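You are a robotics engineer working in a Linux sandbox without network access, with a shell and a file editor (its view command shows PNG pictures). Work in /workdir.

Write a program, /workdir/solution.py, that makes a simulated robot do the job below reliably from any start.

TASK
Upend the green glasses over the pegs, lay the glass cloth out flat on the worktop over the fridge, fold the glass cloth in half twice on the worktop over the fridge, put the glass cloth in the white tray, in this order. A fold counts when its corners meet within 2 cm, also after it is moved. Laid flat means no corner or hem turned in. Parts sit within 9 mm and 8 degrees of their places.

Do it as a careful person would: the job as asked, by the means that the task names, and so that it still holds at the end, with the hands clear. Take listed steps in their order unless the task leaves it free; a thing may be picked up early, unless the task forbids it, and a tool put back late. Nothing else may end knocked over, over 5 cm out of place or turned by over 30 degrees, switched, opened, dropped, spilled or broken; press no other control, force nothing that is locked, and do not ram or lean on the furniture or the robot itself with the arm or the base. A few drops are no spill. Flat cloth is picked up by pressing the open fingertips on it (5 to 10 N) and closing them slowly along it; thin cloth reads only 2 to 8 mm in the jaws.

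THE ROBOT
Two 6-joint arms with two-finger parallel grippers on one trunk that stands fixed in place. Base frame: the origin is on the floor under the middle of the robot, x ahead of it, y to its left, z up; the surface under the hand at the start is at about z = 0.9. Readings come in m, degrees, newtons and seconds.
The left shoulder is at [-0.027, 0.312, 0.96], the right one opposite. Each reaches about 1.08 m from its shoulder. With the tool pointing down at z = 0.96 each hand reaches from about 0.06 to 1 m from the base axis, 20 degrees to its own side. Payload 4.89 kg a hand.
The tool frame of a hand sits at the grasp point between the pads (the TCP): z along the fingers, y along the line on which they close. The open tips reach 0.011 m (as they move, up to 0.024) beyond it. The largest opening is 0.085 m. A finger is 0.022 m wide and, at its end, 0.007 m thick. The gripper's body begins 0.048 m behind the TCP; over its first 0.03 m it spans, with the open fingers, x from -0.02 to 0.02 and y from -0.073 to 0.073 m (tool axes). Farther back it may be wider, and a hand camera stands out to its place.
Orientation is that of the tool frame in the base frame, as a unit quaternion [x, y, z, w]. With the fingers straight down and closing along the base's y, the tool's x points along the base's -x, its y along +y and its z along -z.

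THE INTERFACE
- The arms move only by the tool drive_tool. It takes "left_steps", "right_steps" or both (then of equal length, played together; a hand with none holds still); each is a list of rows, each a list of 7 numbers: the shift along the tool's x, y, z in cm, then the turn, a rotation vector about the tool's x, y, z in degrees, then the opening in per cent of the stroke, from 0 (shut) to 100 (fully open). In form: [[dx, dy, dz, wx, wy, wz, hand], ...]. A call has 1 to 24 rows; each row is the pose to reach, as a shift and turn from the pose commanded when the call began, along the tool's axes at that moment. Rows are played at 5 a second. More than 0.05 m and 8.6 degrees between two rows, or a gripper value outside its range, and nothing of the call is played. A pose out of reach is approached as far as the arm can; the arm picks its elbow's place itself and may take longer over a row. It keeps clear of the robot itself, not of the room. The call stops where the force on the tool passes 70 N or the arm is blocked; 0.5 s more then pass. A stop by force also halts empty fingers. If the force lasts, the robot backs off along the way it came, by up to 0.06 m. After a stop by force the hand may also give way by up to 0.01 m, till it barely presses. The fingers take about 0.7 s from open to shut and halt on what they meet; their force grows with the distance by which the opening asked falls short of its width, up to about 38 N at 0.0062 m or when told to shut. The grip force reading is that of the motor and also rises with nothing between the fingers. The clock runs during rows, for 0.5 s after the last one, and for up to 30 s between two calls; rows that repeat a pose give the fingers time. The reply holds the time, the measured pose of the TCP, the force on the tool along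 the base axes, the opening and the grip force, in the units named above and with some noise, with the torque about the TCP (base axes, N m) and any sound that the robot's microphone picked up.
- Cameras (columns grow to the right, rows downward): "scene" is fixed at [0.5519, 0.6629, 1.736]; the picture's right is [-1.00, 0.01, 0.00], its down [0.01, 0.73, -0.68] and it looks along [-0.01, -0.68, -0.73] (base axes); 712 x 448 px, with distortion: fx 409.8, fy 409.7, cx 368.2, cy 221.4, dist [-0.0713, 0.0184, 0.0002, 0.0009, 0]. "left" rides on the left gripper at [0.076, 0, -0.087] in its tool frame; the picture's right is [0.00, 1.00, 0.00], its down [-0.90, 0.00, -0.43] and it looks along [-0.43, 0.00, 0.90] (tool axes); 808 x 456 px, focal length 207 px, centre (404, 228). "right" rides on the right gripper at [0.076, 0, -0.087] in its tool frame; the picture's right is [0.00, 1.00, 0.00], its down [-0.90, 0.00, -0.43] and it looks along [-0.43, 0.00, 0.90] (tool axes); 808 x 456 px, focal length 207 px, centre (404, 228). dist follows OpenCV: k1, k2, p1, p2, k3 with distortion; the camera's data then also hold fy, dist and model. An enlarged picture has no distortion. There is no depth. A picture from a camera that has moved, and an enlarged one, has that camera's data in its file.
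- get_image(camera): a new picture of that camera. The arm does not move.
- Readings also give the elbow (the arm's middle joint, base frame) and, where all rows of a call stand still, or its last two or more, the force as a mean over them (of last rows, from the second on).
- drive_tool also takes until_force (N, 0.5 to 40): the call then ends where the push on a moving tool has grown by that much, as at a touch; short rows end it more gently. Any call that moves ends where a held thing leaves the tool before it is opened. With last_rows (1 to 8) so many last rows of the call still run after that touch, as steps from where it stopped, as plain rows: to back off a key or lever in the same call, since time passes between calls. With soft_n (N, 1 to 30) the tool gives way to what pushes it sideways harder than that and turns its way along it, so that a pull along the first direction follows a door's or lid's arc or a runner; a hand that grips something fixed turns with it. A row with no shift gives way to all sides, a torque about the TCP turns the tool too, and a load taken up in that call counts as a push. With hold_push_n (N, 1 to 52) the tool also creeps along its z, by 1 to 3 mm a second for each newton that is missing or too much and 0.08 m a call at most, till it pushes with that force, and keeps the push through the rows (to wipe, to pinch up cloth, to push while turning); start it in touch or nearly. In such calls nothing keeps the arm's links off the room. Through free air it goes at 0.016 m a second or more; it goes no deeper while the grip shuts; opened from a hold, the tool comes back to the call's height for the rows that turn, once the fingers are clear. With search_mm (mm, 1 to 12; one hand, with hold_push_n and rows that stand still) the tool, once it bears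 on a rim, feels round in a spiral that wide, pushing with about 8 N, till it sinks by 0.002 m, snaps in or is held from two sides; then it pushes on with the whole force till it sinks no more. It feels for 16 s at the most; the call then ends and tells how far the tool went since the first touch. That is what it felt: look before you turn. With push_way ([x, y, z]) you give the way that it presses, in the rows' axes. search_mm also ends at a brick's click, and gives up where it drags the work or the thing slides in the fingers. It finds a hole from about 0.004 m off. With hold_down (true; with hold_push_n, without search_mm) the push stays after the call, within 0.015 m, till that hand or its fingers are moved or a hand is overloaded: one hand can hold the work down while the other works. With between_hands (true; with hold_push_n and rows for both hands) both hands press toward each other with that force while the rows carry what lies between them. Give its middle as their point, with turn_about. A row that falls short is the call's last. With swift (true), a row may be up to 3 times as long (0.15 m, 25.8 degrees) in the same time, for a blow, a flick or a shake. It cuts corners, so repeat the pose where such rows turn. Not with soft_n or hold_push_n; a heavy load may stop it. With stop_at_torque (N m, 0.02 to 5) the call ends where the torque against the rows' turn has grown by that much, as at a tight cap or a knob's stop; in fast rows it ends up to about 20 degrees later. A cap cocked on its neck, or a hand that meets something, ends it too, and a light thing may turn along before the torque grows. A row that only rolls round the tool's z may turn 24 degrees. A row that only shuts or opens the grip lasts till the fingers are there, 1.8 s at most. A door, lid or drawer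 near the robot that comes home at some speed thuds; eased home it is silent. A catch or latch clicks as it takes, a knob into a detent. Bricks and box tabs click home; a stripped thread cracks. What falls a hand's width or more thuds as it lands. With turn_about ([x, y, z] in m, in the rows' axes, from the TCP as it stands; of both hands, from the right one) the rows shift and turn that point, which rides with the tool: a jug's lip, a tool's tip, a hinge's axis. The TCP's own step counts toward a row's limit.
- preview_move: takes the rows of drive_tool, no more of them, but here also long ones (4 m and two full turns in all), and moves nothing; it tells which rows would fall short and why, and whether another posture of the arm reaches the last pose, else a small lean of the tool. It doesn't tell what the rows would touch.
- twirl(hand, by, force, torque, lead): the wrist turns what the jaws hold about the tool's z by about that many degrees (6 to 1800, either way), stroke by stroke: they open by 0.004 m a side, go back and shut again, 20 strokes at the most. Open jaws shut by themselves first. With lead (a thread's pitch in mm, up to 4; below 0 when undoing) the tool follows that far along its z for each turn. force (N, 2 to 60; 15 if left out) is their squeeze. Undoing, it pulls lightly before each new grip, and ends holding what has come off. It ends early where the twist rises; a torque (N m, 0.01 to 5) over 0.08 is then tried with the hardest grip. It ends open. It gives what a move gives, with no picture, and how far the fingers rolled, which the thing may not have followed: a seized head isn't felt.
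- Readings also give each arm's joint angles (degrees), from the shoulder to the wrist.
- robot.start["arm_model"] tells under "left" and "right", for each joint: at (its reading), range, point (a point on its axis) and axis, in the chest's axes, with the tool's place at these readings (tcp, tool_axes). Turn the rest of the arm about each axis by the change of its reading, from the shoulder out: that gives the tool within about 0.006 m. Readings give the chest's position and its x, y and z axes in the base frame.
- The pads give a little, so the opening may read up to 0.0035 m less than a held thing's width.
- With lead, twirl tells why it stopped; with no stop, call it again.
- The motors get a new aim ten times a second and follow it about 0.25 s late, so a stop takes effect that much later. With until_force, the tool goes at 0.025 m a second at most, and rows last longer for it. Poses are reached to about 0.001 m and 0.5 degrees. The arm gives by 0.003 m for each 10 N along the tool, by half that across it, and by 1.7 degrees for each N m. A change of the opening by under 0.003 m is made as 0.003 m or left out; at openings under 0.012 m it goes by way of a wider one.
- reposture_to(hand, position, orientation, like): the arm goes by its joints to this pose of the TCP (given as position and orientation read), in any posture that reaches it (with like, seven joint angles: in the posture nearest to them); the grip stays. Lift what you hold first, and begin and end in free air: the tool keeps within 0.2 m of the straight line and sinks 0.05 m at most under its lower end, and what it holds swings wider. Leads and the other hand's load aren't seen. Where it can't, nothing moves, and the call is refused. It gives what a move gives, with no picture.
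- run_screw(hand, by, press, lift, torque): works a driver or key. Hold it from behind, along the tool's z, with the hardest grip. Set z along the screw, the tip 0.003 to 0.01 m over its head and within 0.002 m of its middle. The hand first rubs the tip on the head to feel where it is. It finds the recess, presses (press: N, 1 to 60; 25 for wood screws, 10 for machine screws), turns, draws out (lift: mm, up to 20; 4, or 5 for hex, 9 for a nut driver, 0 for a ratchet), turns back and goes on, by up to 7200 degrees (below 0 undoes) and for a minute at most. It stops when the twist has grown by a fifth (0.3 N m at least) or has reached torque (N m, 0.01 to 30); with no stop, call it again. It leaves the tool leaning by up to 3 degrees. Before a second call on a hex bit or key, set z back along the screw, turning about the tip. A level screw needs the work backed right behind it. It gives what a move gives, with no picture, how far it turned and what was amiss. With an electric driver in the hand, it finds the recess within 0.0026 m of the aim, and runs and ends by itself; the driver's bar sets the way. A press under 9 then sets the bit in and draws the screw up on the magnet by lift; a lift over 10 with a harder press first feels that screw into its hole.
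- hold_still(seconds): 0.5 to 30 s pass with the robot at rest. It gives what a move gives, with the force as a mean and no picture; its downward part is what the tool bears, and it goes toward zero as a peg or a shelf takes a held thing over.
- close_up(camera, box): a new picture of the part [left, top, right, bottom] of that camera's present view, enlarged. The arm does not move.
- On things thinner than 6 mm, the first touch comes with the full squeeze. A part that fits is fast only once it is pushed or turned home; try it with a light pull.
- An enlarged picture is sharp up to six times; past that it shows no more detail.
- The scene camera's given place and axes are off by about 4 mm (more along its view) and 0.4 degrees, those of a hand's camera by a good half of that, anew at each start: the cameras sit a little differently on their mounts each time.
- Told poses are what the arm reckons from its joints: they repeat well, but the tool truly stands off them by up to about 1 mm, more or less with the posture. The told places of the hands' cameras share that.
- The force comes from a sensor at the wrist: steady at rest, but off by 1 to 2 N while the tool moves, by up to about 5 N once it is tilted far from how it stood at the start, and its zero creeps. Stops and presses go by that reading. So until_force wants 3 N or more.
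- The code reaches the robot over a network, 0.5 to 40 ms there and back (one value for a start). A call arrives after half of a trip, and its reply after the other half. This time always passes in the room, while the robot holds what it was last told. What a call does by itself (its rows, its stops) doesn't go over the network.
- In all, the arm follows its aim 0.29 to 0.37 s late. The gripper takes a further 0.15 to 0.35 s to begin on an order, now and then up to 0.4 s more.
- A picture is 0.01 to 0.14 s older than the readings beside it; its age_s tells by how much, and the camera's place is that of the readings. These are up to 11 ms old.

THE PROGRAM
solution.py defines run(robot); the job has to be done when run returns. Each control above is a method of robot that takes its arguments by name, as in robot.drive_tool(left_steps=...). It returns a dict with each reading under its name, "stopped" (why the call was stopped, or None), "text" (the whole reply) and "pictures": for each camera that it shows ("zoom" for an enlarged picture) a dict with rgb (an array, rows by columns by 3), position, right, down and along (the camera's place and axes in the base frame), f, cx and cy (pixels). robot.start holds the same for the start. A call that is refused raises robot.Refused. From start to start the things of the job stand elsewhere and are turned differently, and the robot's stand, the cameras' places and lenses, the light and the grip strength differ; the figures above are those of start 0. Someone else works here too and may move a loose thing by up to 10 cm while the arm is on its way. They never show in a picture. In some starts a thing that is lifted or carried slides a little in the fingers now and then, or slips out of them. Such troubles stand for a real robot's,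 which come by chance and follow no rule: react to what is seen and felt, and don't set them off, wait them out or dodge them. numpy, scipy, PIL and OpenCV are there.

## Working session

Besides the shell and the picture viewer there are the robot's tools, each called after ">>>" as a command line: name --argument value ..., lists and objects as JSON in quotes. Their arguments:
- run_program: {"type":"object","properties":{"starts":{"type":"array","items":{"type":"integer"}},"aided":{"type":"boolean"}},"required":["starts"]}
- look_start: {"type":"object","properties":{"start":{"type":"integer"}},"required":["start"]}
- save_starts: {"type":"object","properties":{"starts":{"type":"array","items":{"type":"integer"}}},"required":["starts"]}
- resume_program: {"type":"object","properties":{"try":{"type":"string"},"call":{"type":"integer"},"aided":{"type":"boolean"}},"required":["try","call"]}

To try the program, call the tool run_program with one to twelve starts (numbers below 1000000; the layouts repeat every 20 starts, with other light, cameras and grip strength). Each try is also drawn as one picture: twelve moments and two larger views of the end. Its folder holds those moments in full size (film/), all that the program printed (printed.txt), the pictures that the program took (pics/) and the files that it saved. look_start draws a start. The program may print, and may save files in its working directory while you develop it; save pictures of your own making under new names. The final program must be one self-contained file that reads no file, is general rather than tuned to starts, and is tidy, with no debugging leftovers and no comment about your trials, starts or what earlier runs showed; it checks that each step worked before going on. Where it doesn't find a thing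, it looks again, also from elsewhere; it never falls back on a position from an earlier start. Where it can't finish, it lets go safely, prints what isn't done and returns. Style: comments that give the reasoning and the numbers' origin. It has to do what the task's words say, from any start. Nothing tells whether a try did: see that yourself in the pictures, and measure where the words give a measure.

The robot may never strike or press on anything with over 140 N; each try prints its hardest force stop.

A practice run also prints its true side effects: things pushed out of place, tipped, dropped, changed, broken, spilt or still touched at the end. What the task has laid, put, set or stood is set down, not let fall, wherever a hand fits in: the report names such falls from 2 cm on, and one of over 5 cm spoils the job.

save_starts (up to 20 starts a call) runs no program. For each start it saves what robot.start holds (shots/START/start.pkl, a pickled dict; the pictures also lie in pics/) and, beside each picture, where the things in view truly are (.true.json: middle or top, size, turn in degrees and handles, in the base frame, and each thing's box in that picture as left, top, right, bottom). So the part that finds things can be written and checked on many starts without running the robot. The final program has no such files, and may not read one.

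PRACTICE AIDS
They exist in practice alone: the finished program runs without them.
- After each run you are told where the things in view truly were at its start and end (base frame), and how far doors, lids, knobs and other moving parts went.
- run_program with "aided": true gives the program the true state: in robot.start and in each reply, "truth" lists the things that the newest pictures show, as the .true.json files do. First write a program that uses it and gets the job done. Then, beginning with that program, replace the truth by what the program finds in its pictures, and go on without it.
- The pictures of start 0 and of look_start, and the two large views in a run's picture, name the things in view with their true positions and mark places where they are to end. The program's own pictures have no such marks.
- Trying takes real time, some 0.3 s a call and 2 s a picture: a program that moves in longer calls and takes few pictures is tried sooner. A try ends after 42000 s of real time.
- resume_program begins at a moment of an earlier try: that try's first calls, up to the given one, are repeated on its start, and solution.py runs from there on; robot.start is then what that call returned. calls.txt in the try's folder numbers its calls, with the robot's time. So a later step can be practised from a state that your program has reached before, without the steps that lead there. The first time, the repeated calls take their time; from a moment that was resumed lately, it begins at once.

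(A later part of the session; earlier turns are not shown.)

```bash
cd /workdir && sed -n 1,380p src/e_cloth.py
```

```text
# The cloth, measured flat; and where it is worked on: on the worktop over the fridge (x 0.32 to 0.82,
# y -0.24 to 0.36), as far from the peg board's side as the reach of both hands allows.
CLOTH_LENGTH, CLOTH_WIDTH = 0.44, 0.32
HANGING = np.array([0.5, 0.06, 0.36])
WORKTOP = Map((FRONT_EDGE, 0.83), (-0.58, 0.39))
LOOKOUTS = {"left": Pose([0.57, 0.21, 1.26], down()), "right": Pose([0.56, -0.23, 1.25], down())}
OVER_TRAY = Pose([0.47, -0.45, 1.15], down())
ASIDE = Pose([0.45, -0.3, 1.2], down(45))
SURVEY_BOXES = {"left": [104, 0, 604, 282], "right": [204, 0, 704, 282]}
# Beyond this y the right camera cannot rule out the lamp's glare in the left one, which has to look twice.
FAR_LEFT = 0.345

# Two ways to take a corner, as (the hand's turn against the diagonal, depth along it, opening).
# Closed along the diagonal, the jaws raise a pleat from which the cloth hangs smooth, and which they can
# draw out again on the bare worktop. Closed across it, they fold the corner into a little fin and take
# all its layers; the tip stays at the fingers' edge, where it can be placed on other cloth.
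PLEAT, BUNCH, PINCH_PUSH = (90, 0.042, 0.052), (0, 0.026, 0.066), 7
# Empty jaws read up to 0.4 mm, held cloth 1.3 mm or more. A full pleat reads 1.9 mm or more; a thinner
# pinch has only the hem's rim, which pulls out under the cloth's weight.
HOLDS_CLOTH, GOOD_PINCH = 0.0008, 0.0018
# By the number of layers: how far a hem is made to jut over the worktop's edge for a finger to get under
# it (one layer droops soonest; several never end quite flush), and how far behind it a red line runs.
OVERHANG, RED_LINE = {1: 0.016, 2: 0.019, 4: 0.023}, {1: 0.04, 2: 0.06, 4: None}
# Shut jaws read 0.7 mm and 0.85 mm for each layer: less than THINNEST means that some are missing, and more
# than DOUBLED that a single one is bent back on itself.
THINNEST, DOUBLED = {1: 0.001, 2: 0.002, 4: 0.003}, 0.00215
# The jaws take it 4 mm off that edge and 22 mm inside its corners, pointing 35 degrees forward: more,
# and the elbows fold up.
GRIP_X, GRIP_INSIDE, SCOOP_TILT = FRONT_EDGE - 0.004, 0.022, 35
# Pressed with 9 N, a single layer follows the fingers in full; under more, the lowest lags by 3 mm.
SHOVE_PUSH, SHOVE_LAG = 9, {1: 0.0, 2: 0.003, 4: 0.003}
# The hands' way round a fold sets where its crease forms. With this much added to its height the upper
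# corners land on the lower ones; the hands stop short of there by the slack that runs out when they let go.
BEND, RUN_ON = {1: 0.005, 2: 0.017}, {1: 0.011, 2: 0.025}
SIGNS = {"left": 1, "right": -1}
# Five times the turns of an undisturbed job: enough to spread the cloth afresh twice.
TURNS = 60


class Hem:
    """Two hands that hold the ends of an edge and move as one.

    `line` is the heading from the right hand to the left one, `twists` are the hands' yaws against it.
    """

    def __init__(self, grips, twists, leans=None):
        across = grips["left"] - grips["right"]
        self.middle, self.half = (grips["left"] + grips["right"]) / 2, norm(across) / 2
        self.line = 90 + wrapped(bearing(across) - 90)
        self.twists, self.leans = twists, leans or dict.fromkeys(SIDES, 0.0)

    def poses(self, middle, height, line=90.0, tilt=0.0, half=None):
        """Both hands, with their fingertips this high over the worktop; `tilt` leans them forward for reach."""
        return {side: fingertips_at(at(middle, TABLE + height) + sign * (half or self.half) * heading(line),
                                    spin(Y, -tilt) @ down(line + self.twists[side], self.leans[side]))
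                for side, sign in zip(SIDES, (1, -1))}


def grip_for(corner, wider=0.0):
    turn, depth, opening = PLEAT if corner.match else BUNCH
    return turn, depth + wider / 2, opening + wider


def rising(place, height):
    """The shift that takes a place at least this high over the worktop.

    Rising straight up at the front edge would swing the right elbow against the wall, so from 5 cm up it goes ahead.
    """
    return np.maximum(np.array([min(0.45, 3 * height), -np.inf, TABLE + height]) - place, 0)


def by_side(stations):
    return {side: [station[side] for station in stations] for side in stations[0]}


def lower_finger_at(place, R, opening):
    """The pose that puts the tip of a tilted hand's lower pad there."""
    return fingertips_at(place + opening / 2 * R[:, 1] * np.sign(R[2, 1]), R, opening)


class ClothWork:
    """Spreads the cloth, folds it twice and lays it in the tray."""

    def __init__(self, body, tray, posts):
        self.body, self.tray, self.posts = body, tray, posts
        self.last_held, self.tried = [], []
        self.layers, self.short_end, self.facing = 1, -1, False
        # What was done to it last; the ironings in all; the ironings and trailings since it was last draped.
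        self.just, self.ironings, self.ironed, self.trails = None, 0, 0, 0
        self.pulled, self.slant, self.reversals, self.kinked = 0, 0.0, 0, False

    # Looking

    def withdraw(self):
        """Both hands to their lookouts, each turning the way round that leaves the most room."""
        body, options = self.body, []
        for turns in itertools.product((0, 180), repeat=2):
            ways = {}
            for side, turn in zip(SIDES, turns):
                free, raised = [body.aim[side].shifted(rising(body.aim[side].p, height)) for height in (0.05, 0.14)]
                halfway = raised.toward(LOOKOUTS[side], 0.5)
                ways[side] = [free, raised, Pose(halfway.p, spin(Z, turn) @ halfway.R), LOOKOUTS[side]]
            options.append((min(body.room(ways, 0.03, self.posts), 0.01) - sum(turns) * 1e-5, len(options), ways))
        body.opening.update(left=0.0, right=0.0)
        body.go(**max(options)[2])

    def survey(self):
        """Look at the worktop with both hands' cameras, if need be from other places; None if no cloth is seen."""
        body = self.body
        self.withdraw()
        if any(map(self.holds, SIDES)):
            raise Trouble("the cloth has caught on a finger")
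        for shift in ((0, 0, 0), (0.1, -0.1, 0), (-0.08, -0.16, -0.03)):
            if any(shift):
                body.go(**{side: LOOKOUTS[side].shifted(shift) for side in SIDES})
            pictures = [body.look(side, SURVEY_BOXES[side]) for side in SIDES]
            self.tray = find_tray(pictures[1:], self.tray)
            if self.tray is None:
                continue
            tray = self.tray.covers(WORKTOP.xy, 0.035)
            outline = pale_outline(pictures, WORKTOP, tray)
            if outline is not None and outline[:, 1].max() > FAR_LEFT + shift[1]:
                body.go(left=body.aim["left"].shifted(0.12 * Y))
                outline = pale_outline(pictures + [body.look("left", SURVEY_BOXES["left"])], WORKTOP, tray)
                body.go(left=LOOKOUTS["left"])
            if outline is not None:
                dev_sheet(body, Sheet(outline, pictures))  # dev
                return Sheet(outline, pictures)
        return None

    def curls_up(self, sheet):
        """Whether a near corner stands up by more than three times the 4 mm that the cameras' errors make."""
        return sheet.curl([sheet.pictures[0], self.body.look("right", [364, 0, 808, 250])]) > 0.012

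    def sharpened(self, corner, pictures, reach):
        """The corner with its tip as near pictures show it, or None if it is not within reach of its old place."""
        area = Map.around(corner.p + 0.02 * corner.inward, reach + 0.05)
        outline = pale_outline(pictures, area, self.tray.covers(area.xy, 0.012))
        if outline is None:
            return None
        seen = outline[np.argmin(outline @ corner.inward + (np.linalg.norm(outline - corner.p, axis=1) > reach))]
        print("   tip", mm(corner.p), mm(seen))  # dev
        return corner.moved(seen) if norm(seen - corner.p) < reach - 0.003 else None

    # Gripping

    @staticmethod
    def approach(corner, yaw, wider=0.0):
        """Two places to look at a corner from, far enough apart to tell glare from cloth, and the way down on it."""
        _, depth, opening = grip_for(corner, wider)
        return [fingertips_at(at(corner.p + inside * corner.inward, TABLE + height), down(yaw), opening)
                for inside, height in ((depth - 0.05, 0.14), (depth + 0.006, 0.085), (depth, 0.025), (depth, 0.006))]

    def pinch(self, corners, yaws):
        """Look at the corners from close by, then press the open fingers down and close them slowly.

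        A pleat that stays shut while the other hand tries again is apt to keep a kink. So the hands close one
        after the other, and after a miss both begin afresh.
        """
        body, wider = self.body, dict.fromkeys(corners, 0.0)
        self.tried += [corner.p for corner in corners.values()]
        for more in (0.012, 0.006, 0.0):
            openings = {side: grip_for(corner, wider[side])[2] for side, corner in corners.items()}
            pictures = {side: [] for side in corners}
            body.opening.update(openings)
            for station in (0, 1):
                body.go(**{side: self.approach(corners[side], yaws[side], wider[side])[station] for side in corners})
                for side in corners:
                    pictures[side].insert(0, body.look(side))
            corners = {side: self.sharpened(corner, pictures[side], 0.04) for side, corner in corners.items()}
            if None in corners.values():
                raise Trouble("a corner of the cloth is not where it was")
            body.go(**{side: self.approach(corners[side], yaws[side], wider[side])[2:] for side in corners})
            for side in sorted(corners, reverse=True):
                closing = [openings[side]] * 4 + [*np.arange(openings[side] - 0.006, 0.011, -0.006), 0, 0]
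                self.work_jaws([side], closing, PINCH_PUSH)
                dev(body, "pinched")  # dev
                if body.width(side) < GOOD_PINCH:
                    # Cloth that slid under the fingers rises more readily between wider ones.
                    wider[side] = more
                    break
            else:
                return
            for side in [side for side in corners if body.opening[side] == 0]:
                self.work_jaws([side], np.linspace(0.012, openings[side], 6), 3)
            body.go(**{side: body.aim[side].shifted(0.06 * Z) for side in corners})
        raise Trouble("the fingers do not catch the cloth")

    def work_jaws(self, sides, openings, push=None):
        """Move the jaws while the fingertips stay at their height, or keep pressing with `push`."""
        body = self.body
        tracks = {side: [(body.aim[side].back(tip(opening) - tip(body.opening[side])), opening) for opening in openings]
                  for side in sides}
        stopped = body.play(tracks, **({"hold_push_n": push} if push else {}))
        if stopped:
            raise Trouble(stopped)

    def holds(self, side):
        return self.body.opening[side] == 0 and HOLDS_CLOTH < self.body.width(side) < 0.025

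    def check_hold(self):
        if not all(map(self.holds, SIDES)):
            raise Trouble("the cloth is not in the fingers")

    def carry(self, stations, step=0.03):
        self.body.go(step=step, **by_side(stations))
        self.check_hold()

    def stretch(self, hem, middle, height, longest, tilt=0.0):
        """Part the hands till the edge pulls; ease it by the 3 mm that each hand runs on after that."""
        body = self.body
        body.play(body.tracks(by_side([hem.poses(middle, height, tilt=tilt, half=longest / 2)]), 0.0022), until_force=3)
        self.check_hold()
        hem.half = norm(body.fingertips("left") - body.fingertips("right")) / 2 - 0.003
        print("   span", round(2 * hem.half, 3), body.force("left"), body.force("right"))  # dev

    def let_go(self, opening=0.045):
        self.work_jaws(SIDES, [*np.linspace(0.012, opening, 4), opening, opening])
        self.body.go(step=0.025, **{side: self.body.aim[side].shifted(0.07 * Z) for side in SIDES})

    # Laying out flat

    def slide(self, sheet):
        """Press on the heap and draw it toward the worktop's middle: the corners that trail behind come open.

        The fingers press a little behind its middle, so as to take the whole of it along. Beyond about
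        0.24 m, half the cloth's diagonal, the corners would be drawn together again.
        """
        body, shift = self.body, np.array([0.49, 0.04]) - sheet.middle
        way, far = unit(shift), min(norm(shift), 0.24)
        start = sheet.middle - 0.036 * way + (0.05, 0)
        R = down(90 + wrapped(2 * (bearing(way) - 90)) / 2)
        body.opening["right"] = STROKE
        body.go(left=WAITING["left"],
                right=[fingertips_at(at(start, TABLE + up), R, STROKE) for up in (0.17, 0.025)])
        lengths = [0] * 7 + [*np.linspace(0.02, far, 12), far]
        track = [(body.aim["right"].shifted(length * at(way, 0)), STROKE) for length in lengths]
        body.play({"right": track}, hold_push_n=3)

    def plan_hold(self, pairs):
        """Of the ways to take a pair of corners, hang the cloth from them and drape it, the best one that has room.

        pairs holds (merit, a, b), where a's first edge leads to b.
        """
        options = []
        for (merit, a, b), left_holds_a, *flips in itertools.product(pairs, (True, False), (0, 180), (0, 180)):
            turn = abs(wrapped(bearing(a.p - b.p) + (-90 if left_holds_a else 90)))
            if turn < 120:
                # With its camera outside the corner a hand sees the tip best.
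                options.append((merit - sum(flips) / 900 - turn / 400, a, b, left_holds_a, flips))
        for _, a, b, left_holds_a, flips in sorted(options, key=lambda option: -option[0]):
            corners = dict(zip(SIDES, (a, b) if left_holds_a else (b, a)))
            yaws = {side: wrapped(corner.heading + grip_for(corner)[0] + flip)
                    for (side, corner), flip in zip(corners.items(), flips)}
            hem = Hem({side: corner.p + grip_for(corner)[1] * corner.inward for side, corner in corners.items()}, {})
            if hem.half < 0.07:
                continue
            for side, corner, back in zip(SIDES, corners.values(), (180, 0)):
                hem.twists[side] = yaws[side] - hem.line - wrapped(corner.edge(corner is a) + back - hem.line)
            shift, swing = HANGING[:2] - hem.middle, 90 - hem.line
            rise = [hem.poses(hem.middle + share * shift, up * HANGING[2], hem.line + turn * swing)
                    for share, up, turn in ((0, 0.17, 0), (0.5, 0.45, 0.1), (0.8, 0.72, 0.55), (1, 1, 1))]
            onward = by_side(rise + self.draping(hem, 0.175)[::3])
            ways = {side: self.approach(corners[side], yaws[side])[::3] + onward[side] for side in SIDES}
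            opening = max(grip_for(a)[2], grip_for(b)[2])
            if self.body.room(ways, opening, self.posts) > 0.012 and self.body.in_reach(ways, opening):
                print("   option", left_holds_a, flips, round(hem.line), mm(a.p), round(a.match, 2), mm(b.p), round(b.match, 2), round(_, 1))  # dev
                return corners, yaws, hem, rise
        return None

    def places(self, sheet):
        """Where to take the cloth, each with the odds that it is a corner: open corners, and the outline's spurs.

        A place where two tries have come to nothing is left out; where the hands held it last, little is to be gained.
        """
        odds = {corner: min(3 * corner.match - 1.7, 1.0) for corner in sheet.corners if corner.free > 0.03}
        spurs = [spur for spur in sheet.spurs() if all(norm(spur.p - corner.p) > 0.025 for corner in odds)]
        odds.update({spur: 0.1 + 10 * spur.free for spur in spurs})
        return {place: chance * (0.8 if any(norm(place.p - held) < 0.08 for held in self.last_held) else 1)
                for place, chance in odds.items() if sum(norm(place.p - tried) < 0.015 for tried in self.tried) < 2}

    def neighbours(self, sheet):
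        """Pairs of places that seem to share an edge, with their merits. A long edge leaves less to hang."""
        odds, pairs = self.places(sheet), []
        for a, b in itertools.permutations(odds, 2):
            long_edge = a.long_first if a.match else not b.long_first
            shared = max(a.leads_to(b.p, True), b.leads_to(a.p, False))
            if a.match and b.match and a.long_first != b.long_first and norm(b.p - a.p) < 0.025 + a.length(True):
                # Neighbours are mirror images, and the edge between them may lie in any curve. But so are the
                # peaks of a cloth that has been hung by its diagonal; their edges run on to its tips.
                facing = (heading(a.edge(True)) - heading(b.edge(False)))[:2] @ unit(b.p - a.p)
                onward = max((max(a.leads_to(place.p, True), b.leads_to(place.p, False))
                              for place in odds if place not in (a, b)), default=0.0)
                shared = max(shared, min(0.5 + 0.3 * facing, 1.0) * (1 - bool(self.last_held) * onward ** 2))
            chance = odds[a] * odds[b] * shared * (1 if long_edge else 0.8)
            if chance > 0.25:
                pairs.append((5 * chance, a, b))
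        return pairs

    def far_ends(self, sheet):
        """Pairs of places far apart. Hung from any two corners, even opposite ones, the cloth bares the other two."""
        odds = self.places(sheet)
        pairs = [(10 * norm(b.p - a.p) + 3 * (odds[a] + odds[b]), a, b) for a, b in itertools.combinations(odds, 2)]
        return [pair for pair in pairs if pair[0] > 4.8]

    @staticmethod
    def draping(hem, half):
        """The way on which the hanging cloth is laid toward the robot; the span tells which edge is held.

        A hem that lands curled under stays so, for cloth clings to cloth; so it is first drawn along
        while it barely touches, and then laid down at 45 degrees.
        """
        start, y, drop, lean = (0.69, HANGING[1], CLOTH_WIDTH, 20) if half > 0.15 else (0.73, 0.1, CLOTH_LENGTH, 42)
        return [hem.poses((x, y), up, tilt=tilt, half=half) for x, up, tilt in (
            (start, drop, lean), (start - 0.1, drop - 0.08, lean / 2), (0.395, 0.05, 0), (0.35, 0.008, 0))]

    def spread(self, pairs):
        """Hang the cloth from two corners and drape it over the worktop. False if no pair has room."""
        plan = self.plan_hold(pairs)
        if plan is None:
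            return False
        corners, yaws, hem, rise = plan
        self.pinch(corners, yaws)
        self.carry(rise)
        self.stretch(hem, HANGING[:2], HANGING[2], 0.5)
        dev(self.body, "hang")  # dev
        # A corner that slips out on the way down still leaves the cloth spread enough to go on from.
        self.body.go(step=0.03, **by_side(self.draping(hem, hem.half)))
        dev(self.body, "laid")  # dev
        self.last_held = [self.body.fingertips(side)[:2] for side in SIDES]
        self.let_go()
        return True

    @staticmethod
    def trail(side, yaw):
        """The ways on which one hand lifts the cloth clear and lays it out along the worktop; the other waits.

        To reach as high as its diagonal is long, the hand has to lean.
        """
        sign, other = SIGNS[side], SIDES[side == "left"]
        R = down(wrapped(180 * round((yaw + 90 * sign) / 180) - 90 * sign))
        stations = (0.47, 0.0, 0.33, 20), (0.47, -0.21, 0.55, 55), (0.47, -0.11, 0.47, 45), (0.5, 0.3, 0.007, 0)
        way = [fingertips_at(at((x, sign * y), TABLE + up), spin(X, -sign * lean) @ R) for x, y, up, lean in stations]
        return {side: way, other: [WAITING[other]]}

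    def lay_trail(self, side):
        ways = self.trail(side, bearing(-self.body.aim[side].R[:, 0]))
        self.body.go(**{other: way for other, way in ways.items() if other != side})
        self.body.go(**{side: ways[side]})
        self.last_held, self.trails = [self.body.fingertips(side)[:2]], self.trails + 1
        self.work_jaws([side], np.linspace(0.012, 0.045, 5))

    def draw_out(self, sheet):
        """Lift a heap by one place and trail it out. The tail is always a corner, so it is taken by that next."""
        odds, head = self.places(sheet), self.last_held[0] if self.trails else sheet.middle
        places = sorted(odds, key=lambda place: -odds[place] - 3 * norm(place.p - head))
        self.just = None
        for place, side, flip in itertools.product(places, SIDES, (0, 180)):
            yaw = wrapped(place.heading + grip_for(place)[0] + flip)
            ways, lift = self.trail(side, yaw), fingertips_at(at(place.p, TABLE + 0.15), down(yaw))
            ways[side][:0] = self.approach(place, yaw)[::3] + [lift]
            if self.body.room(ways, BUNCH[2], self.posts) > 0.012:
                self.body.go(**{other: way for other, way in ways.items() if other != side})
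                self.pinch({side: place}, {side: yaw})
                self.body.go(**{side: lift})
                return self.lay_trail(side)
        self.slide(sheet)

    def put_down(self):
        """After a mishap: lay down whatever the hands still hold, and let go."""
        body = self.body
        body.note(body.robot.hold_still(seconds=0.5))
        holding = [side for side in SIDES if self.holds(side)]
        if any(body.fingertips(side)[2] > TABLE + 0.03 or body.fingertips(side)[1] < -0.33 for side in holding):
            middle = np.mean([body.fingertips(side) for side in SIDES], 0)
            shifts = rising(middle, 0.3), np.array([0.5, 0.03, TABLE + 0.33]) - middle
            body.play(body.tracks({side: [body.aim[side].shifted(shift) for shift in shifts] for side in SIDES}))
            body.jaws(**{side: 0.03 for side in SIDES if side != holding[0]})
```

```bash
cd /workdir && sed -n 381,740p src/e_cloth.py; cat src/f_run.py
```

```text
            self.lay_trail(holding[0])
        body.jaws(**{side: max(body.opening[side], 0.03) for side in SIDES})

    def draw_in(self, sheet):
        """Draw cloth that hangs over the front edge back onto the worktop, by its far end: pushed, it would ruck up."""
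        place = np.maximum(sheet.far_hold(), (FRONT_EDGE + 0.055, SIDE_WALL))
        side = "left" if place[1] > 0 else "right"
        self.shove({side: (place, -90 * SIGNS[side])}, place, [(place + (0.06, 0), 0)])

    def iron(self, sheet):
        """Press by the far hem, push all the rest over the front edge and draw it back.

        Pleats and turned-in corners drop open as they hang. The hands press throughout: on its own, a
        cloth that overhangs by half slides off.
        """
        far = {"left": sheet.ends[3].p, "right": sheet.ends[2].p}
        x, y = (0.67, HANGING[1]) if norm(far["left"] - far["right"]) > 0.35 else (0.78, 0.1)
        self.shove_hem(far, -0.08, [(FRONT_EDGE + 0.145, y)] * 2 + [(x, y)])
        self.just, self.ironings, self.ironed = "ironed", self.ironings + 1, self.ironed + 1

    def pull_square(self, sheet):
        """Draw the shorter diagonal out. The weave keeps a slant, and a slanted cloth's corners cannot all meet.

        The first 4 mm of a pull only make the cloth taut; then each millimetre of slant takes 0.65 mm.
        """
        self.slant = self.slant or sheet.slant()
        ends = (sheet.ends[0], sheet.ends[2]) if sheet.slant() > 0 else (sheet.ends[3], sheet.ends[1])
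        pull = (0.004 + 0.65 * min(abs(sheet.slant()), 0.02)) / 2 * at(unit(ends[0].p - ends[1].p), 0)
        self.press({side: (end.p + 0.075 * end.inward, sheet.yaw - 90 * SIGNS[side]) for side, end in zip(SIDES, ends)})
        shares = np.minimum(np.arange(1, 10) / 6, 1)
        self.rub({side: [self.body.aim[side].shifted(sign * share * pull) for share in shares]
                  for side, sign in SIGNS.items()})
        self.lift_off(SIDES)

    def flatten(self, sheet):
        """One step toward a cloth that lies flat with a long hem in front."""
        self.pulled, self.slant = 0, 0.0
        if sheet.middle[1] < -0.15 or sheet.outline[:, 1].min() < -0.33:
            self.slide(sheet)
        elif min(sheet.sides) > 0.12 and (self.just == "draped" and sheet.share > 0.5
                                          or sheet.overhangs and sheet.share > 0.75):
            self.iron(sheet)
        elif sheet.overhangs:
            self.draw_in(sheet)
        elif sheet.share > 0.86 and self.ironed < 3:
            # Each ironing leaves out the far hem, so the cloth is turned by two quarters before the next.
            if sheet.width > sheet.depth and self.just != "ironed":
                self.iron(sheet)
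            else:
                self.turn(sheet, -90, 0.1)
        elif (self.spread(self.neighbours(sheet))
              or (self.trails > 1 or sheet.share > 0.55) and self.spread(self.far_ends(sheet))):
            # A large flap under the cloth is only freed by hanging it afresh.
            self.just, self.ironed, self.trails = "draped", 0, 0
        else:
            self.draw_out(sheet)

    # Shoving

    def press(self, presses):
        """Let the open hands sink on the cloth till they bear on it; presses holds each one's place and yaw."""
        body = self.body
        if min(xy[0] for xy, _ in presses.values()) < FRONT_EDGE + 0.05:
            raise Trouble("a finger would miss the worktop")
        body.opening.update(dict.fromkeys(presses, STROKE))
        body.go(**{side: [fingertips_at(at(xy, TABLE + up), down(yaw), STROKE) for up in (0.07, 0.014)]
                   for side, (xy, yaw) in presses.items()})
        for _ in range(3):
            self.work_jaws(presses, [STROKE] * 6, SHOVE_PUSH)
            if all(body.force(side)[2] > SHOVE_PUSH / 2 for side in presses):
                return
        raise Trouble("the fingers do not reach the cloth")

    def rub(self, ways):
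        tracks = {side: [(pose, STROKE) for pose in way] for side, way in ways.items()}
        stopped = self.body.play(tracks, hold_push_n=SHOVE_PUSH)
        if stopped:
            raise Trouble(stopped)

    def lift_off(self, sides):
        dev(self.body, "shoved")  # dev
        self.body.go(**{side: self.body.aim[side].shifted(0.07 * Z) for side in sides})

    def shove(self, presses, pivot, way):
        """Press open fingertips on the cloth and slide it: its layers cling together better than to the wood.

        `way` lists where the cloth's point `pivot` goes, and its turn there.
        """
        def hands(place, turn):
            R, levels = spin(Z, turn), {side: self.body.fingertips(side)[2] for side in presses}
            return {side: fingertips_at(at(place, levels[side]) + R @ at(xy - pivot, 0), R @ down(yaw), STROKE)
                    for side, (xy, yaw) in presses.items()}

        self.press(presses)
        steps = [np.r_[pivot, 0.0]]
        for place, turn in way:
            change = np.r_[place, turn] - steps[-1]
            count = math.ceil(max(norm(change[:2]) / 0.012, abs(change[2]) / (10 - 2.5 * len(presses)), 2))
            steps += list(steps[-1] + np.linspace(0, change, count + 1)[1:])
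        for part in np.array_split(steps[1:] + steps[-1:], math.ceil(len(steps) / 24)):
            self.rub(by_side([hands(step[:2], step[2]) for step in part]))
        self.lift_off(presses)

    def shove_hem(self, ends, ahead, goals):
        """Press this far ahead of the hem between the two ends, and slide its middle to the goals, square."""
        middle, across = (ends["left"] + ends["right"]) / 2, ends["left"] - ends["right"]
        line, half = bearing(across), norm(across) / 2
        inside = middle + ahead * heading(line - 90)[:2]
        if half > 0.13:
            arm = (half - 0.06) * unit(across)
            presses = {side: (inside + sign * arm, line + 90 + 90 * sign) for side, sign in SIGNS.items()}
        else:
            presses = {"left": (inside, line - 90)}
            self.body.go(right=ASIDE)
        self.shove(presses, middle, [(goal, wrapped(90 - line)) for goal in goals])

    def jut(self, ends, goal, leans, line):
        """Shove the near hem's middle to a goal over the worktop's edge; gives its ends and the cameras' x errors."""
        body, half = self.body, norm(ends["left"] - ends["right"]) / 2
        for _ in range(3):
            way = goal - (ends["left"] + ends["right"]) / 2
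            self.shove_hem(ends, 0.09, [goal + SHOVE_LAG[self.layers] * unit(way)])
            over, arm = at((FRONT_EDGE + 0.005, goal[1]), TABLE + 0.08), (half - GRIP_INSIDE) * Y
            body.go(**{side: fingertips_at(over + sign * arm, down(-90 * sign, max(leans[side], 0)), STROKE)
                       for side, sign in SIGNS.items()})
            seen = {side: find_overhang(body.look(side, [204, 60, 604, 286]), goal + (0, sign * half), sign, line)
                    for side, sign in SIGNS.items()}
            if None in seen.values():
                raise Trouble("the hem does not lie over the worktop's edge")
            ends, errors = [{side: seen[side][i] for side in SIDES} for i in (0, 1)]
            dev(body, f"edge {mm(errors.values())} {mm(ends['left'])} {mm(ends['right'])}")  # dev
            if all(-0.012 < x < 0.005 and abs(abs(y) - half) < 0.02 for x, y in (end - goal for end in ends.values())):
                break
        return ends, errors

    # Folding

    def scoop(self, ends, leans, at_corners):
        """Take the jutting hem by its faces at both ends; None if the jaws have missed a layer.

        A drooping corner is apt to be tucked in from below. So unless `at_corners`, a wide hem is lifted farther in,
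        and followed outward with the fingertips over the worktop, where the hem cannot drop behind them.
        """
        body = self.body
        grips = {side: np.array([GRIP_X, ends[side][1] - sign * GRIP_INSIDE]) for side, sign in SIGNS.items()}
        hem = Hem(grips, {"left": -180, "right": 0}, leans)
        axes = {side: pose.R for side, pose in hem.poses(hem.middle, 0, tilt=SCOOP_TILT).items()}
        inward = 0.045 if hem.half > 0.15 else 0.0
        start = 0.0 if at_corners else inward

        def fingers(ahead, up, inside=0.0, opening=STROKE):
            return {side: lower_finger_at(at(grips[side] + (ahead, -sign * inside), TABLE + up), axes[side], opening)
                    for side, sign in SIGNS.items()}

        # The lower fingers sink in front of the hem, go under it, and rise 2 mm off the worktop's front face.
        body.go(**by_side([fingers(-0.035, 0.025, inward), fingers(-0.035, -0.01, inward)]))
        body.go(step=0.012, **by_side([fingers(-0.025, -0.031, start), fingers(0.002, -0.031, start)]))
        outward = [fingers(0.009, 0.006, start), fingers(0.009, 0.006)] if start else []
        body.go(step=0.006, **by_side([fingers(0.002, 0.003, start), *outward, fingers(0, 0.004)]))
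        openings = [*np.arange(STROKE - 0.008, 0.012, -0.008), 0, 0, 0]
        body.play({side: [(fingers(0, 0.004, 0, opening)[side], opening) for opening in openings] for side in SIDES})
        dev(body, "scooped")  # dev
        if min(map(body.width, SIDES)) > THINNEST[self.layers]:
            return hem
        self.leave_hem(hem)
        return None

    def leave_hem(self, hem):
        """Let go at the worktop's edge. The hands come upright as they rise, to keep the right elbow off the wall."""
        self.body.jaws(left=STROKE, right=STROKE)
        self.body.go(**hem.poses(hem.middle + (0.08, 0), 0.1))

    def take_hem(self, sheet, y, leans):
        """Shove the near hem over the worktop's edge at y, take it and draw it taut; also gives what `jut` gives.

        Of several layers, one that is missed ends short and has to jut farther; a single one would only droop more.
        """
        ends, line = sheet.near_ends(), RED_LINE[self.layers] and sheet.red_line(RED_LINE[self.layers])
        print("   line", line)  # dev
        for misses in range(3):
            self.body.opening.update(left=STROKE, right=STROKE)
            overhang = OVERHANG[self.layers] + 0.004 * misses * (self.layers > 1)
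            ends, errors = self.jut(ends, np.array([FRONT_EDGE - overhang, y]), leans, line)
            hem = self.scoop(ends, leans, misses == 1)
            if hem:
                self.carry([hem.poses(hem.middle + (0.015, 0), 0.04, tilt=20)], 0.02)
                self.stretch(hem, hem.middle + (0.015, 0), 0.04, 2 * hem.half + 0.06, 20)
                return hem, ends, errors
        raise Trouble("the jaws do not get all the cloth's layers")

    def slip_out(self, opening, by):
        """Open with the lower finger at rest, and draw it out from under the hem: `by` is ahead, outward and up."""
        body = self.body
        lower = {side: body.aim[side].back(-tip(0)) for side in SIDES}
        body.play({side: [(lower_finger_at(pose.p, pose.R, opening), opening)] * 3 for side, pose in lower.items()})
        body.go(step=0.008, **{side: body.aim[side].shifted(np.multiply(by, (1, SIGNS[side], 1))) for side in SIDES})
        body.go(**{side: body.aim[side].shifted(0.08 * Z) for side in SIDES})

    def fold(self, sheet):
        """Bring the near hem over the top onto the far one."""
        body, layers, width, half = self.body, self.layers, sheet.width, sheet.depth / 2
        # A wide hem has to lie about the robot's middle, for the elbows' sake.
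        leans = dict.fromkeys(SIDES, -8 if width > 0.35 else 0 if width > 0.2 else 12)
        hem, ends, errors = self.take_hem(sheet, 0.085 - 0.16 * width, leans)
        if layers == 1 and self.reversals < 2 and max(map(body.width, SIDES)) > DOUBLED:
            self.ironed, self.kinked = 0, True
            body.go(step=0.015, **hem.poses(hem.middle, 0.008, tilt=SCOOP_TILT))
            self.leave_hem(hem)
            raise Trouble("a corner is doubled over in the jaws")
        # The hands go round the crease-to-be, each on a spoke as long as the upper half that is not in its
        # jaws. With the crease drawn back to x = 0.37, they end in reach.
        crease, line = np.array([0.37, hem.middle[1]]), 90.0
        spokes = {side: half + BEND[layers] - (GRIP_X - ends[side][0]) for side in SIDES}

        def over(ahead, up, tilt, short=0.0, height=0.0):
            forward = heading(line - 90)
            return {side: pose.shifted(spokes[side] * (ahead * forward + up * Z) - short * forward)
                    for side, pose in hem.poses(crease, height, line, tilt).items()}

        self.carry([over(-0.78, 0.49, 0)], 0.015)
        dev(body, "drawn")  # dev
        self.carry([over(-0.38, 0.735, 4), over(0.04, 1, 0)], 0.02)
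        lying = {}
        for side, sign in SIGNS.items():
            guess = Corner(crease + (0.93 * half, sign * width / 2), -135 * sign)
            lying[side] = (self.sharpened(guess, [body.look_at(side, guess.p)], 0.06)
                           or self.sharpened(guess, [body.look(side)], 0.1))
        if None in lying.values():
            raise Trouble("the far corners are not in sight")
        left, right = [lying[side].p - (errors[side], 0) for side in SIDES]
        line, across = bearing(left - right), unit(left - right)
        if layers == 1:
            # The weave keeps some 7 mm of slant. Chasing it in full would twist the lower half round; left as it
            # is, it makes the upper layer short at one end, which the second fold makes up for.
            aside = (left + right - 2 * crease) / 2 @ across
            self.short_end = 1 if self.slant + aside > 0 else -1
            aside = -0.4 * aside - 0.003 * self.short_end
        else:
            # The loose corners show where the side is; at the other side the first crease's roll blurs it.
            aside = self.short_end * (norm(left - right) / 2 - GRIP_INSIDE - hem.half + 0.002)
        print("   aside", round(1000 * aside), self.short_end)  # dev
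        crease = (left + right) / 2 - half * heading(line - 90)[:2] + aside * across
        dev(body, "apex")  # dev
        short = RUN_ON[layers]
        self.carry([over(0.32, 0.7, -15), over(1, 0, -35, short + 0.005, 0.04)], 0.02)
        # The first crease is a roll up to 15 mm high; a finger that brushes it drags the layers along.
        low, roll = over(1, 0, -45, short, 0.009 + 0.003 * layers), SIDES[self.short_end > 0]
        self.carry([{**low, roll: low[roll].shifted(0.012 * (layers - 1) * Z)}], 0.01)
        dev(body, "down")  # dev
        self.slip_out(0.024, (0.012, 0.038, 0.008))
        dev(body, "released")  # dev

    def turn(self, sheet, degrees, y):
        """Turn the cloth on the worktop, by a quarter or a half, so that it ends square and clear of the front edge."""
        half, axis = max(sheet.sides) / 2, sheet.yaw + (90 if sheet.width > sheet.depth else 0)
        self.just = "turned"
        if half > 0.14:
            # The left hand takes the end that is on the left before the turn, or will be after it.
            arm = (half - 0.065) * heading(axis if sheet.width > sheet.depth else axis + 180)[:2]
            presses = {side: (sheet.middle + sign * arm, axis - 180 * (degrees > 0)) for side, sign in SIGNS.items()}
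        else:
            presses = {"left": (sheet.middle, axis - 90)}
            self.body.go(right=ASIDE)
        self.shove(presses, sheet.middle, [((max(FRONT_EDGE + half + 0.025, 0.45), y), degrees - sheet.yaw)])

    # Into the tray

    def put_in_tray(self, sheet):
        """Carry the packet by the edge with its loose corners, and lay it in from the tray's far end.

        The wall is right beside the tray, so both hands lean away from it.
        """
        body, free = self.body, max(sheet.sides) - 0.019
        hem = self.take_hem(sheet, -0.06, {"left": 24, "right": 0})[0]

        def over(ahead, up, tilt):
            place = self.tray.middle + (ahead - free / 2 + 0.019, 0.008) @ self.tray.axes
            return hem.poses(place, up, 90 + self.tray.yaw, tilt)

        self.carry([hem.poses(hem.middle + (0.05, 0), 0.13, tilt=15),
                    hem.poses(hem.middle + (0.15, -0.03), free + 0.06, tilt=15)])
        dev(body, "hanging")  # dev
        hem.leans = {"left": 40, "right": -27}
        self.carry([hem.poses((0.52, -0.27), free + 0.06, tilt=25)])
        self.tray = find_tray([body.look("right")], self.tray)
        print("   tray", mm(self.tray.middle))  # dev
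        self.carry([over(free + 0.012, free + 0.055, 35)])
        dev(body, "over")  # dev
        self.carry([over(free + 0.012, free + 0.02, 35), over(0.68 * free, 0.7 * free, 35), over(0.06, 0.06, 25)], 0.02)
        dev(body, "sinking")  # dev
        # Drawn along low down for the last 2 cm, it ends where the hands do, wherever it touched down.
        self.carry([over(0.024, 0.022, 20), over(0.001, 0.016, 20)], 0.01)
        dev(body, "laid")  # dev
        self.slip_out(0.03, (-0.018, 0, 0.016))
        body.go(left=[body.aim["left"].shifted([0, 0.2, 0.1]), Pose([0.45, 0.15, 1.2], down())])
        body.go(right=Pose([0.5, -0.4, 1.15], down(60)))
        dev(body, "end")  # dev

    def lies_in_tray(self):
        self.body.go(right=OVER_TRAY)
        picture = self.body.look("right", [164, 20, 644, 291])
        self.tray = find_tray([picture], self.tray)
        return self.tray is not None and cloth_in(self.tray, picture)

    def step(self, sheet):
        """Do the next thing that the cloth's state calls for; True once it lies in the tray."""
        wide = sheet.width > sheet.depth
        if self.layers > 1 and sheet.overhangs:
            self.draw_in(sheet)
        elif self.layers > 1 and not sheet.is_folded(self.layers):
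            say("fold spoilt", self.layers, mm(sheet.sides), round(sheet.area / 0.1408, 3))  # dev
            self.layers, self.ironed, self.facing = 1, 0, False
            print("== flat")  # dev
        elif self.layers == 1 and not (wide and sheet.is_flat(self.ironings)):
            self.flatten(sheet)
        elif self.layers == 1 and not self.pulled and self.reversals < 2 and (self.kinked or self.curls_up(sheet)):
            # A kinked corner flops over when it is scooped up; under the fold it does no harm.
            say("   reversed")  # dev
            self.reversals, self.kinked, self.ironed = self.reversals + 1, False, 0
            self.turn(sheet, -90, 0.1)
        elif self.layers == 1 and self.pulled < 2 and abs(sheet.slant()) > 0.005:
            self.pulled += 1
            self.pull_square(sheet)
        elif self.layers == 2 and wide:
            # The end where the upper layer is short comes to the front: inside the bend that layer gains 9 mm.
            self.turn(sheet, 90 * self.short_end, 0.06 + 0.02 * (self.short_end > 0))
        elif self.layers < 4:
            print("== fold%d" % self.layers)  # dev
            self.fold(sheet)
            self.layers *= 2
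        elif wide or not self.facing:
            print("== tray")  # dev
            # The loose corners lie at the far side after the fold.
            self.turn(sheet, 90 if wide else 180, -0.03)
            self.facing = True
        else:
            self.put_in_tray(sheet)
            return self.lies_in_tray()
        return False

    def finish(self):
        """Look and act in turns till the cloth lies in the tray; an undisturbed job takes about twelve of them."""
        for _ in range(TURNS):
            try:
                sheet = self.survey()
                if sheet is None:
                    break
                if self.step(sheet):
                    return
            except Trouble as trouble:
                print("Going on with the cloth, though %s." % trouble)
                say("   mishap", str(trouble)[:50], round(self.body.last["time"]))  # dev
                self.just = None
                self.put_down()
        else:
            raise Trouble("the cloth does not come right")
        if self.layers < 4 or not self.lies_in_tray():
            raise Trouble("the cloth or the tray is not in sight")


STEPS = ("upending the glasses", "laying the cloth flat and folding it", "the second fold",
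         "putting the cloth in the tray")


def run(robot):
    body = Body(robot)
    glasses, cloth = GlassWork(body), None
    try:
        glasses.upend_all()
        cloth = ClothWork(body, find_tray([Picture(robot.start["pictures"]["right"])]), glasses.upended())
        cloth.finish()
        print("Done: the glasses are on the pegs and the folded cloth is in the tray.")
    except Trouble as trouble:
        # A glass has been put back where its step failed; cloth may still be in the fingers.
        if cloth is not None:
            with contextlib.suppress(Trouble):
                cloth.put_down()
                cloth.withdraw()
        done = 0 if cloth is None else cloth.layers.bit_length()
        print("Stopped, as %s. Not done: %s." % (trouble, "; ".join(STEPS[done:])))
```

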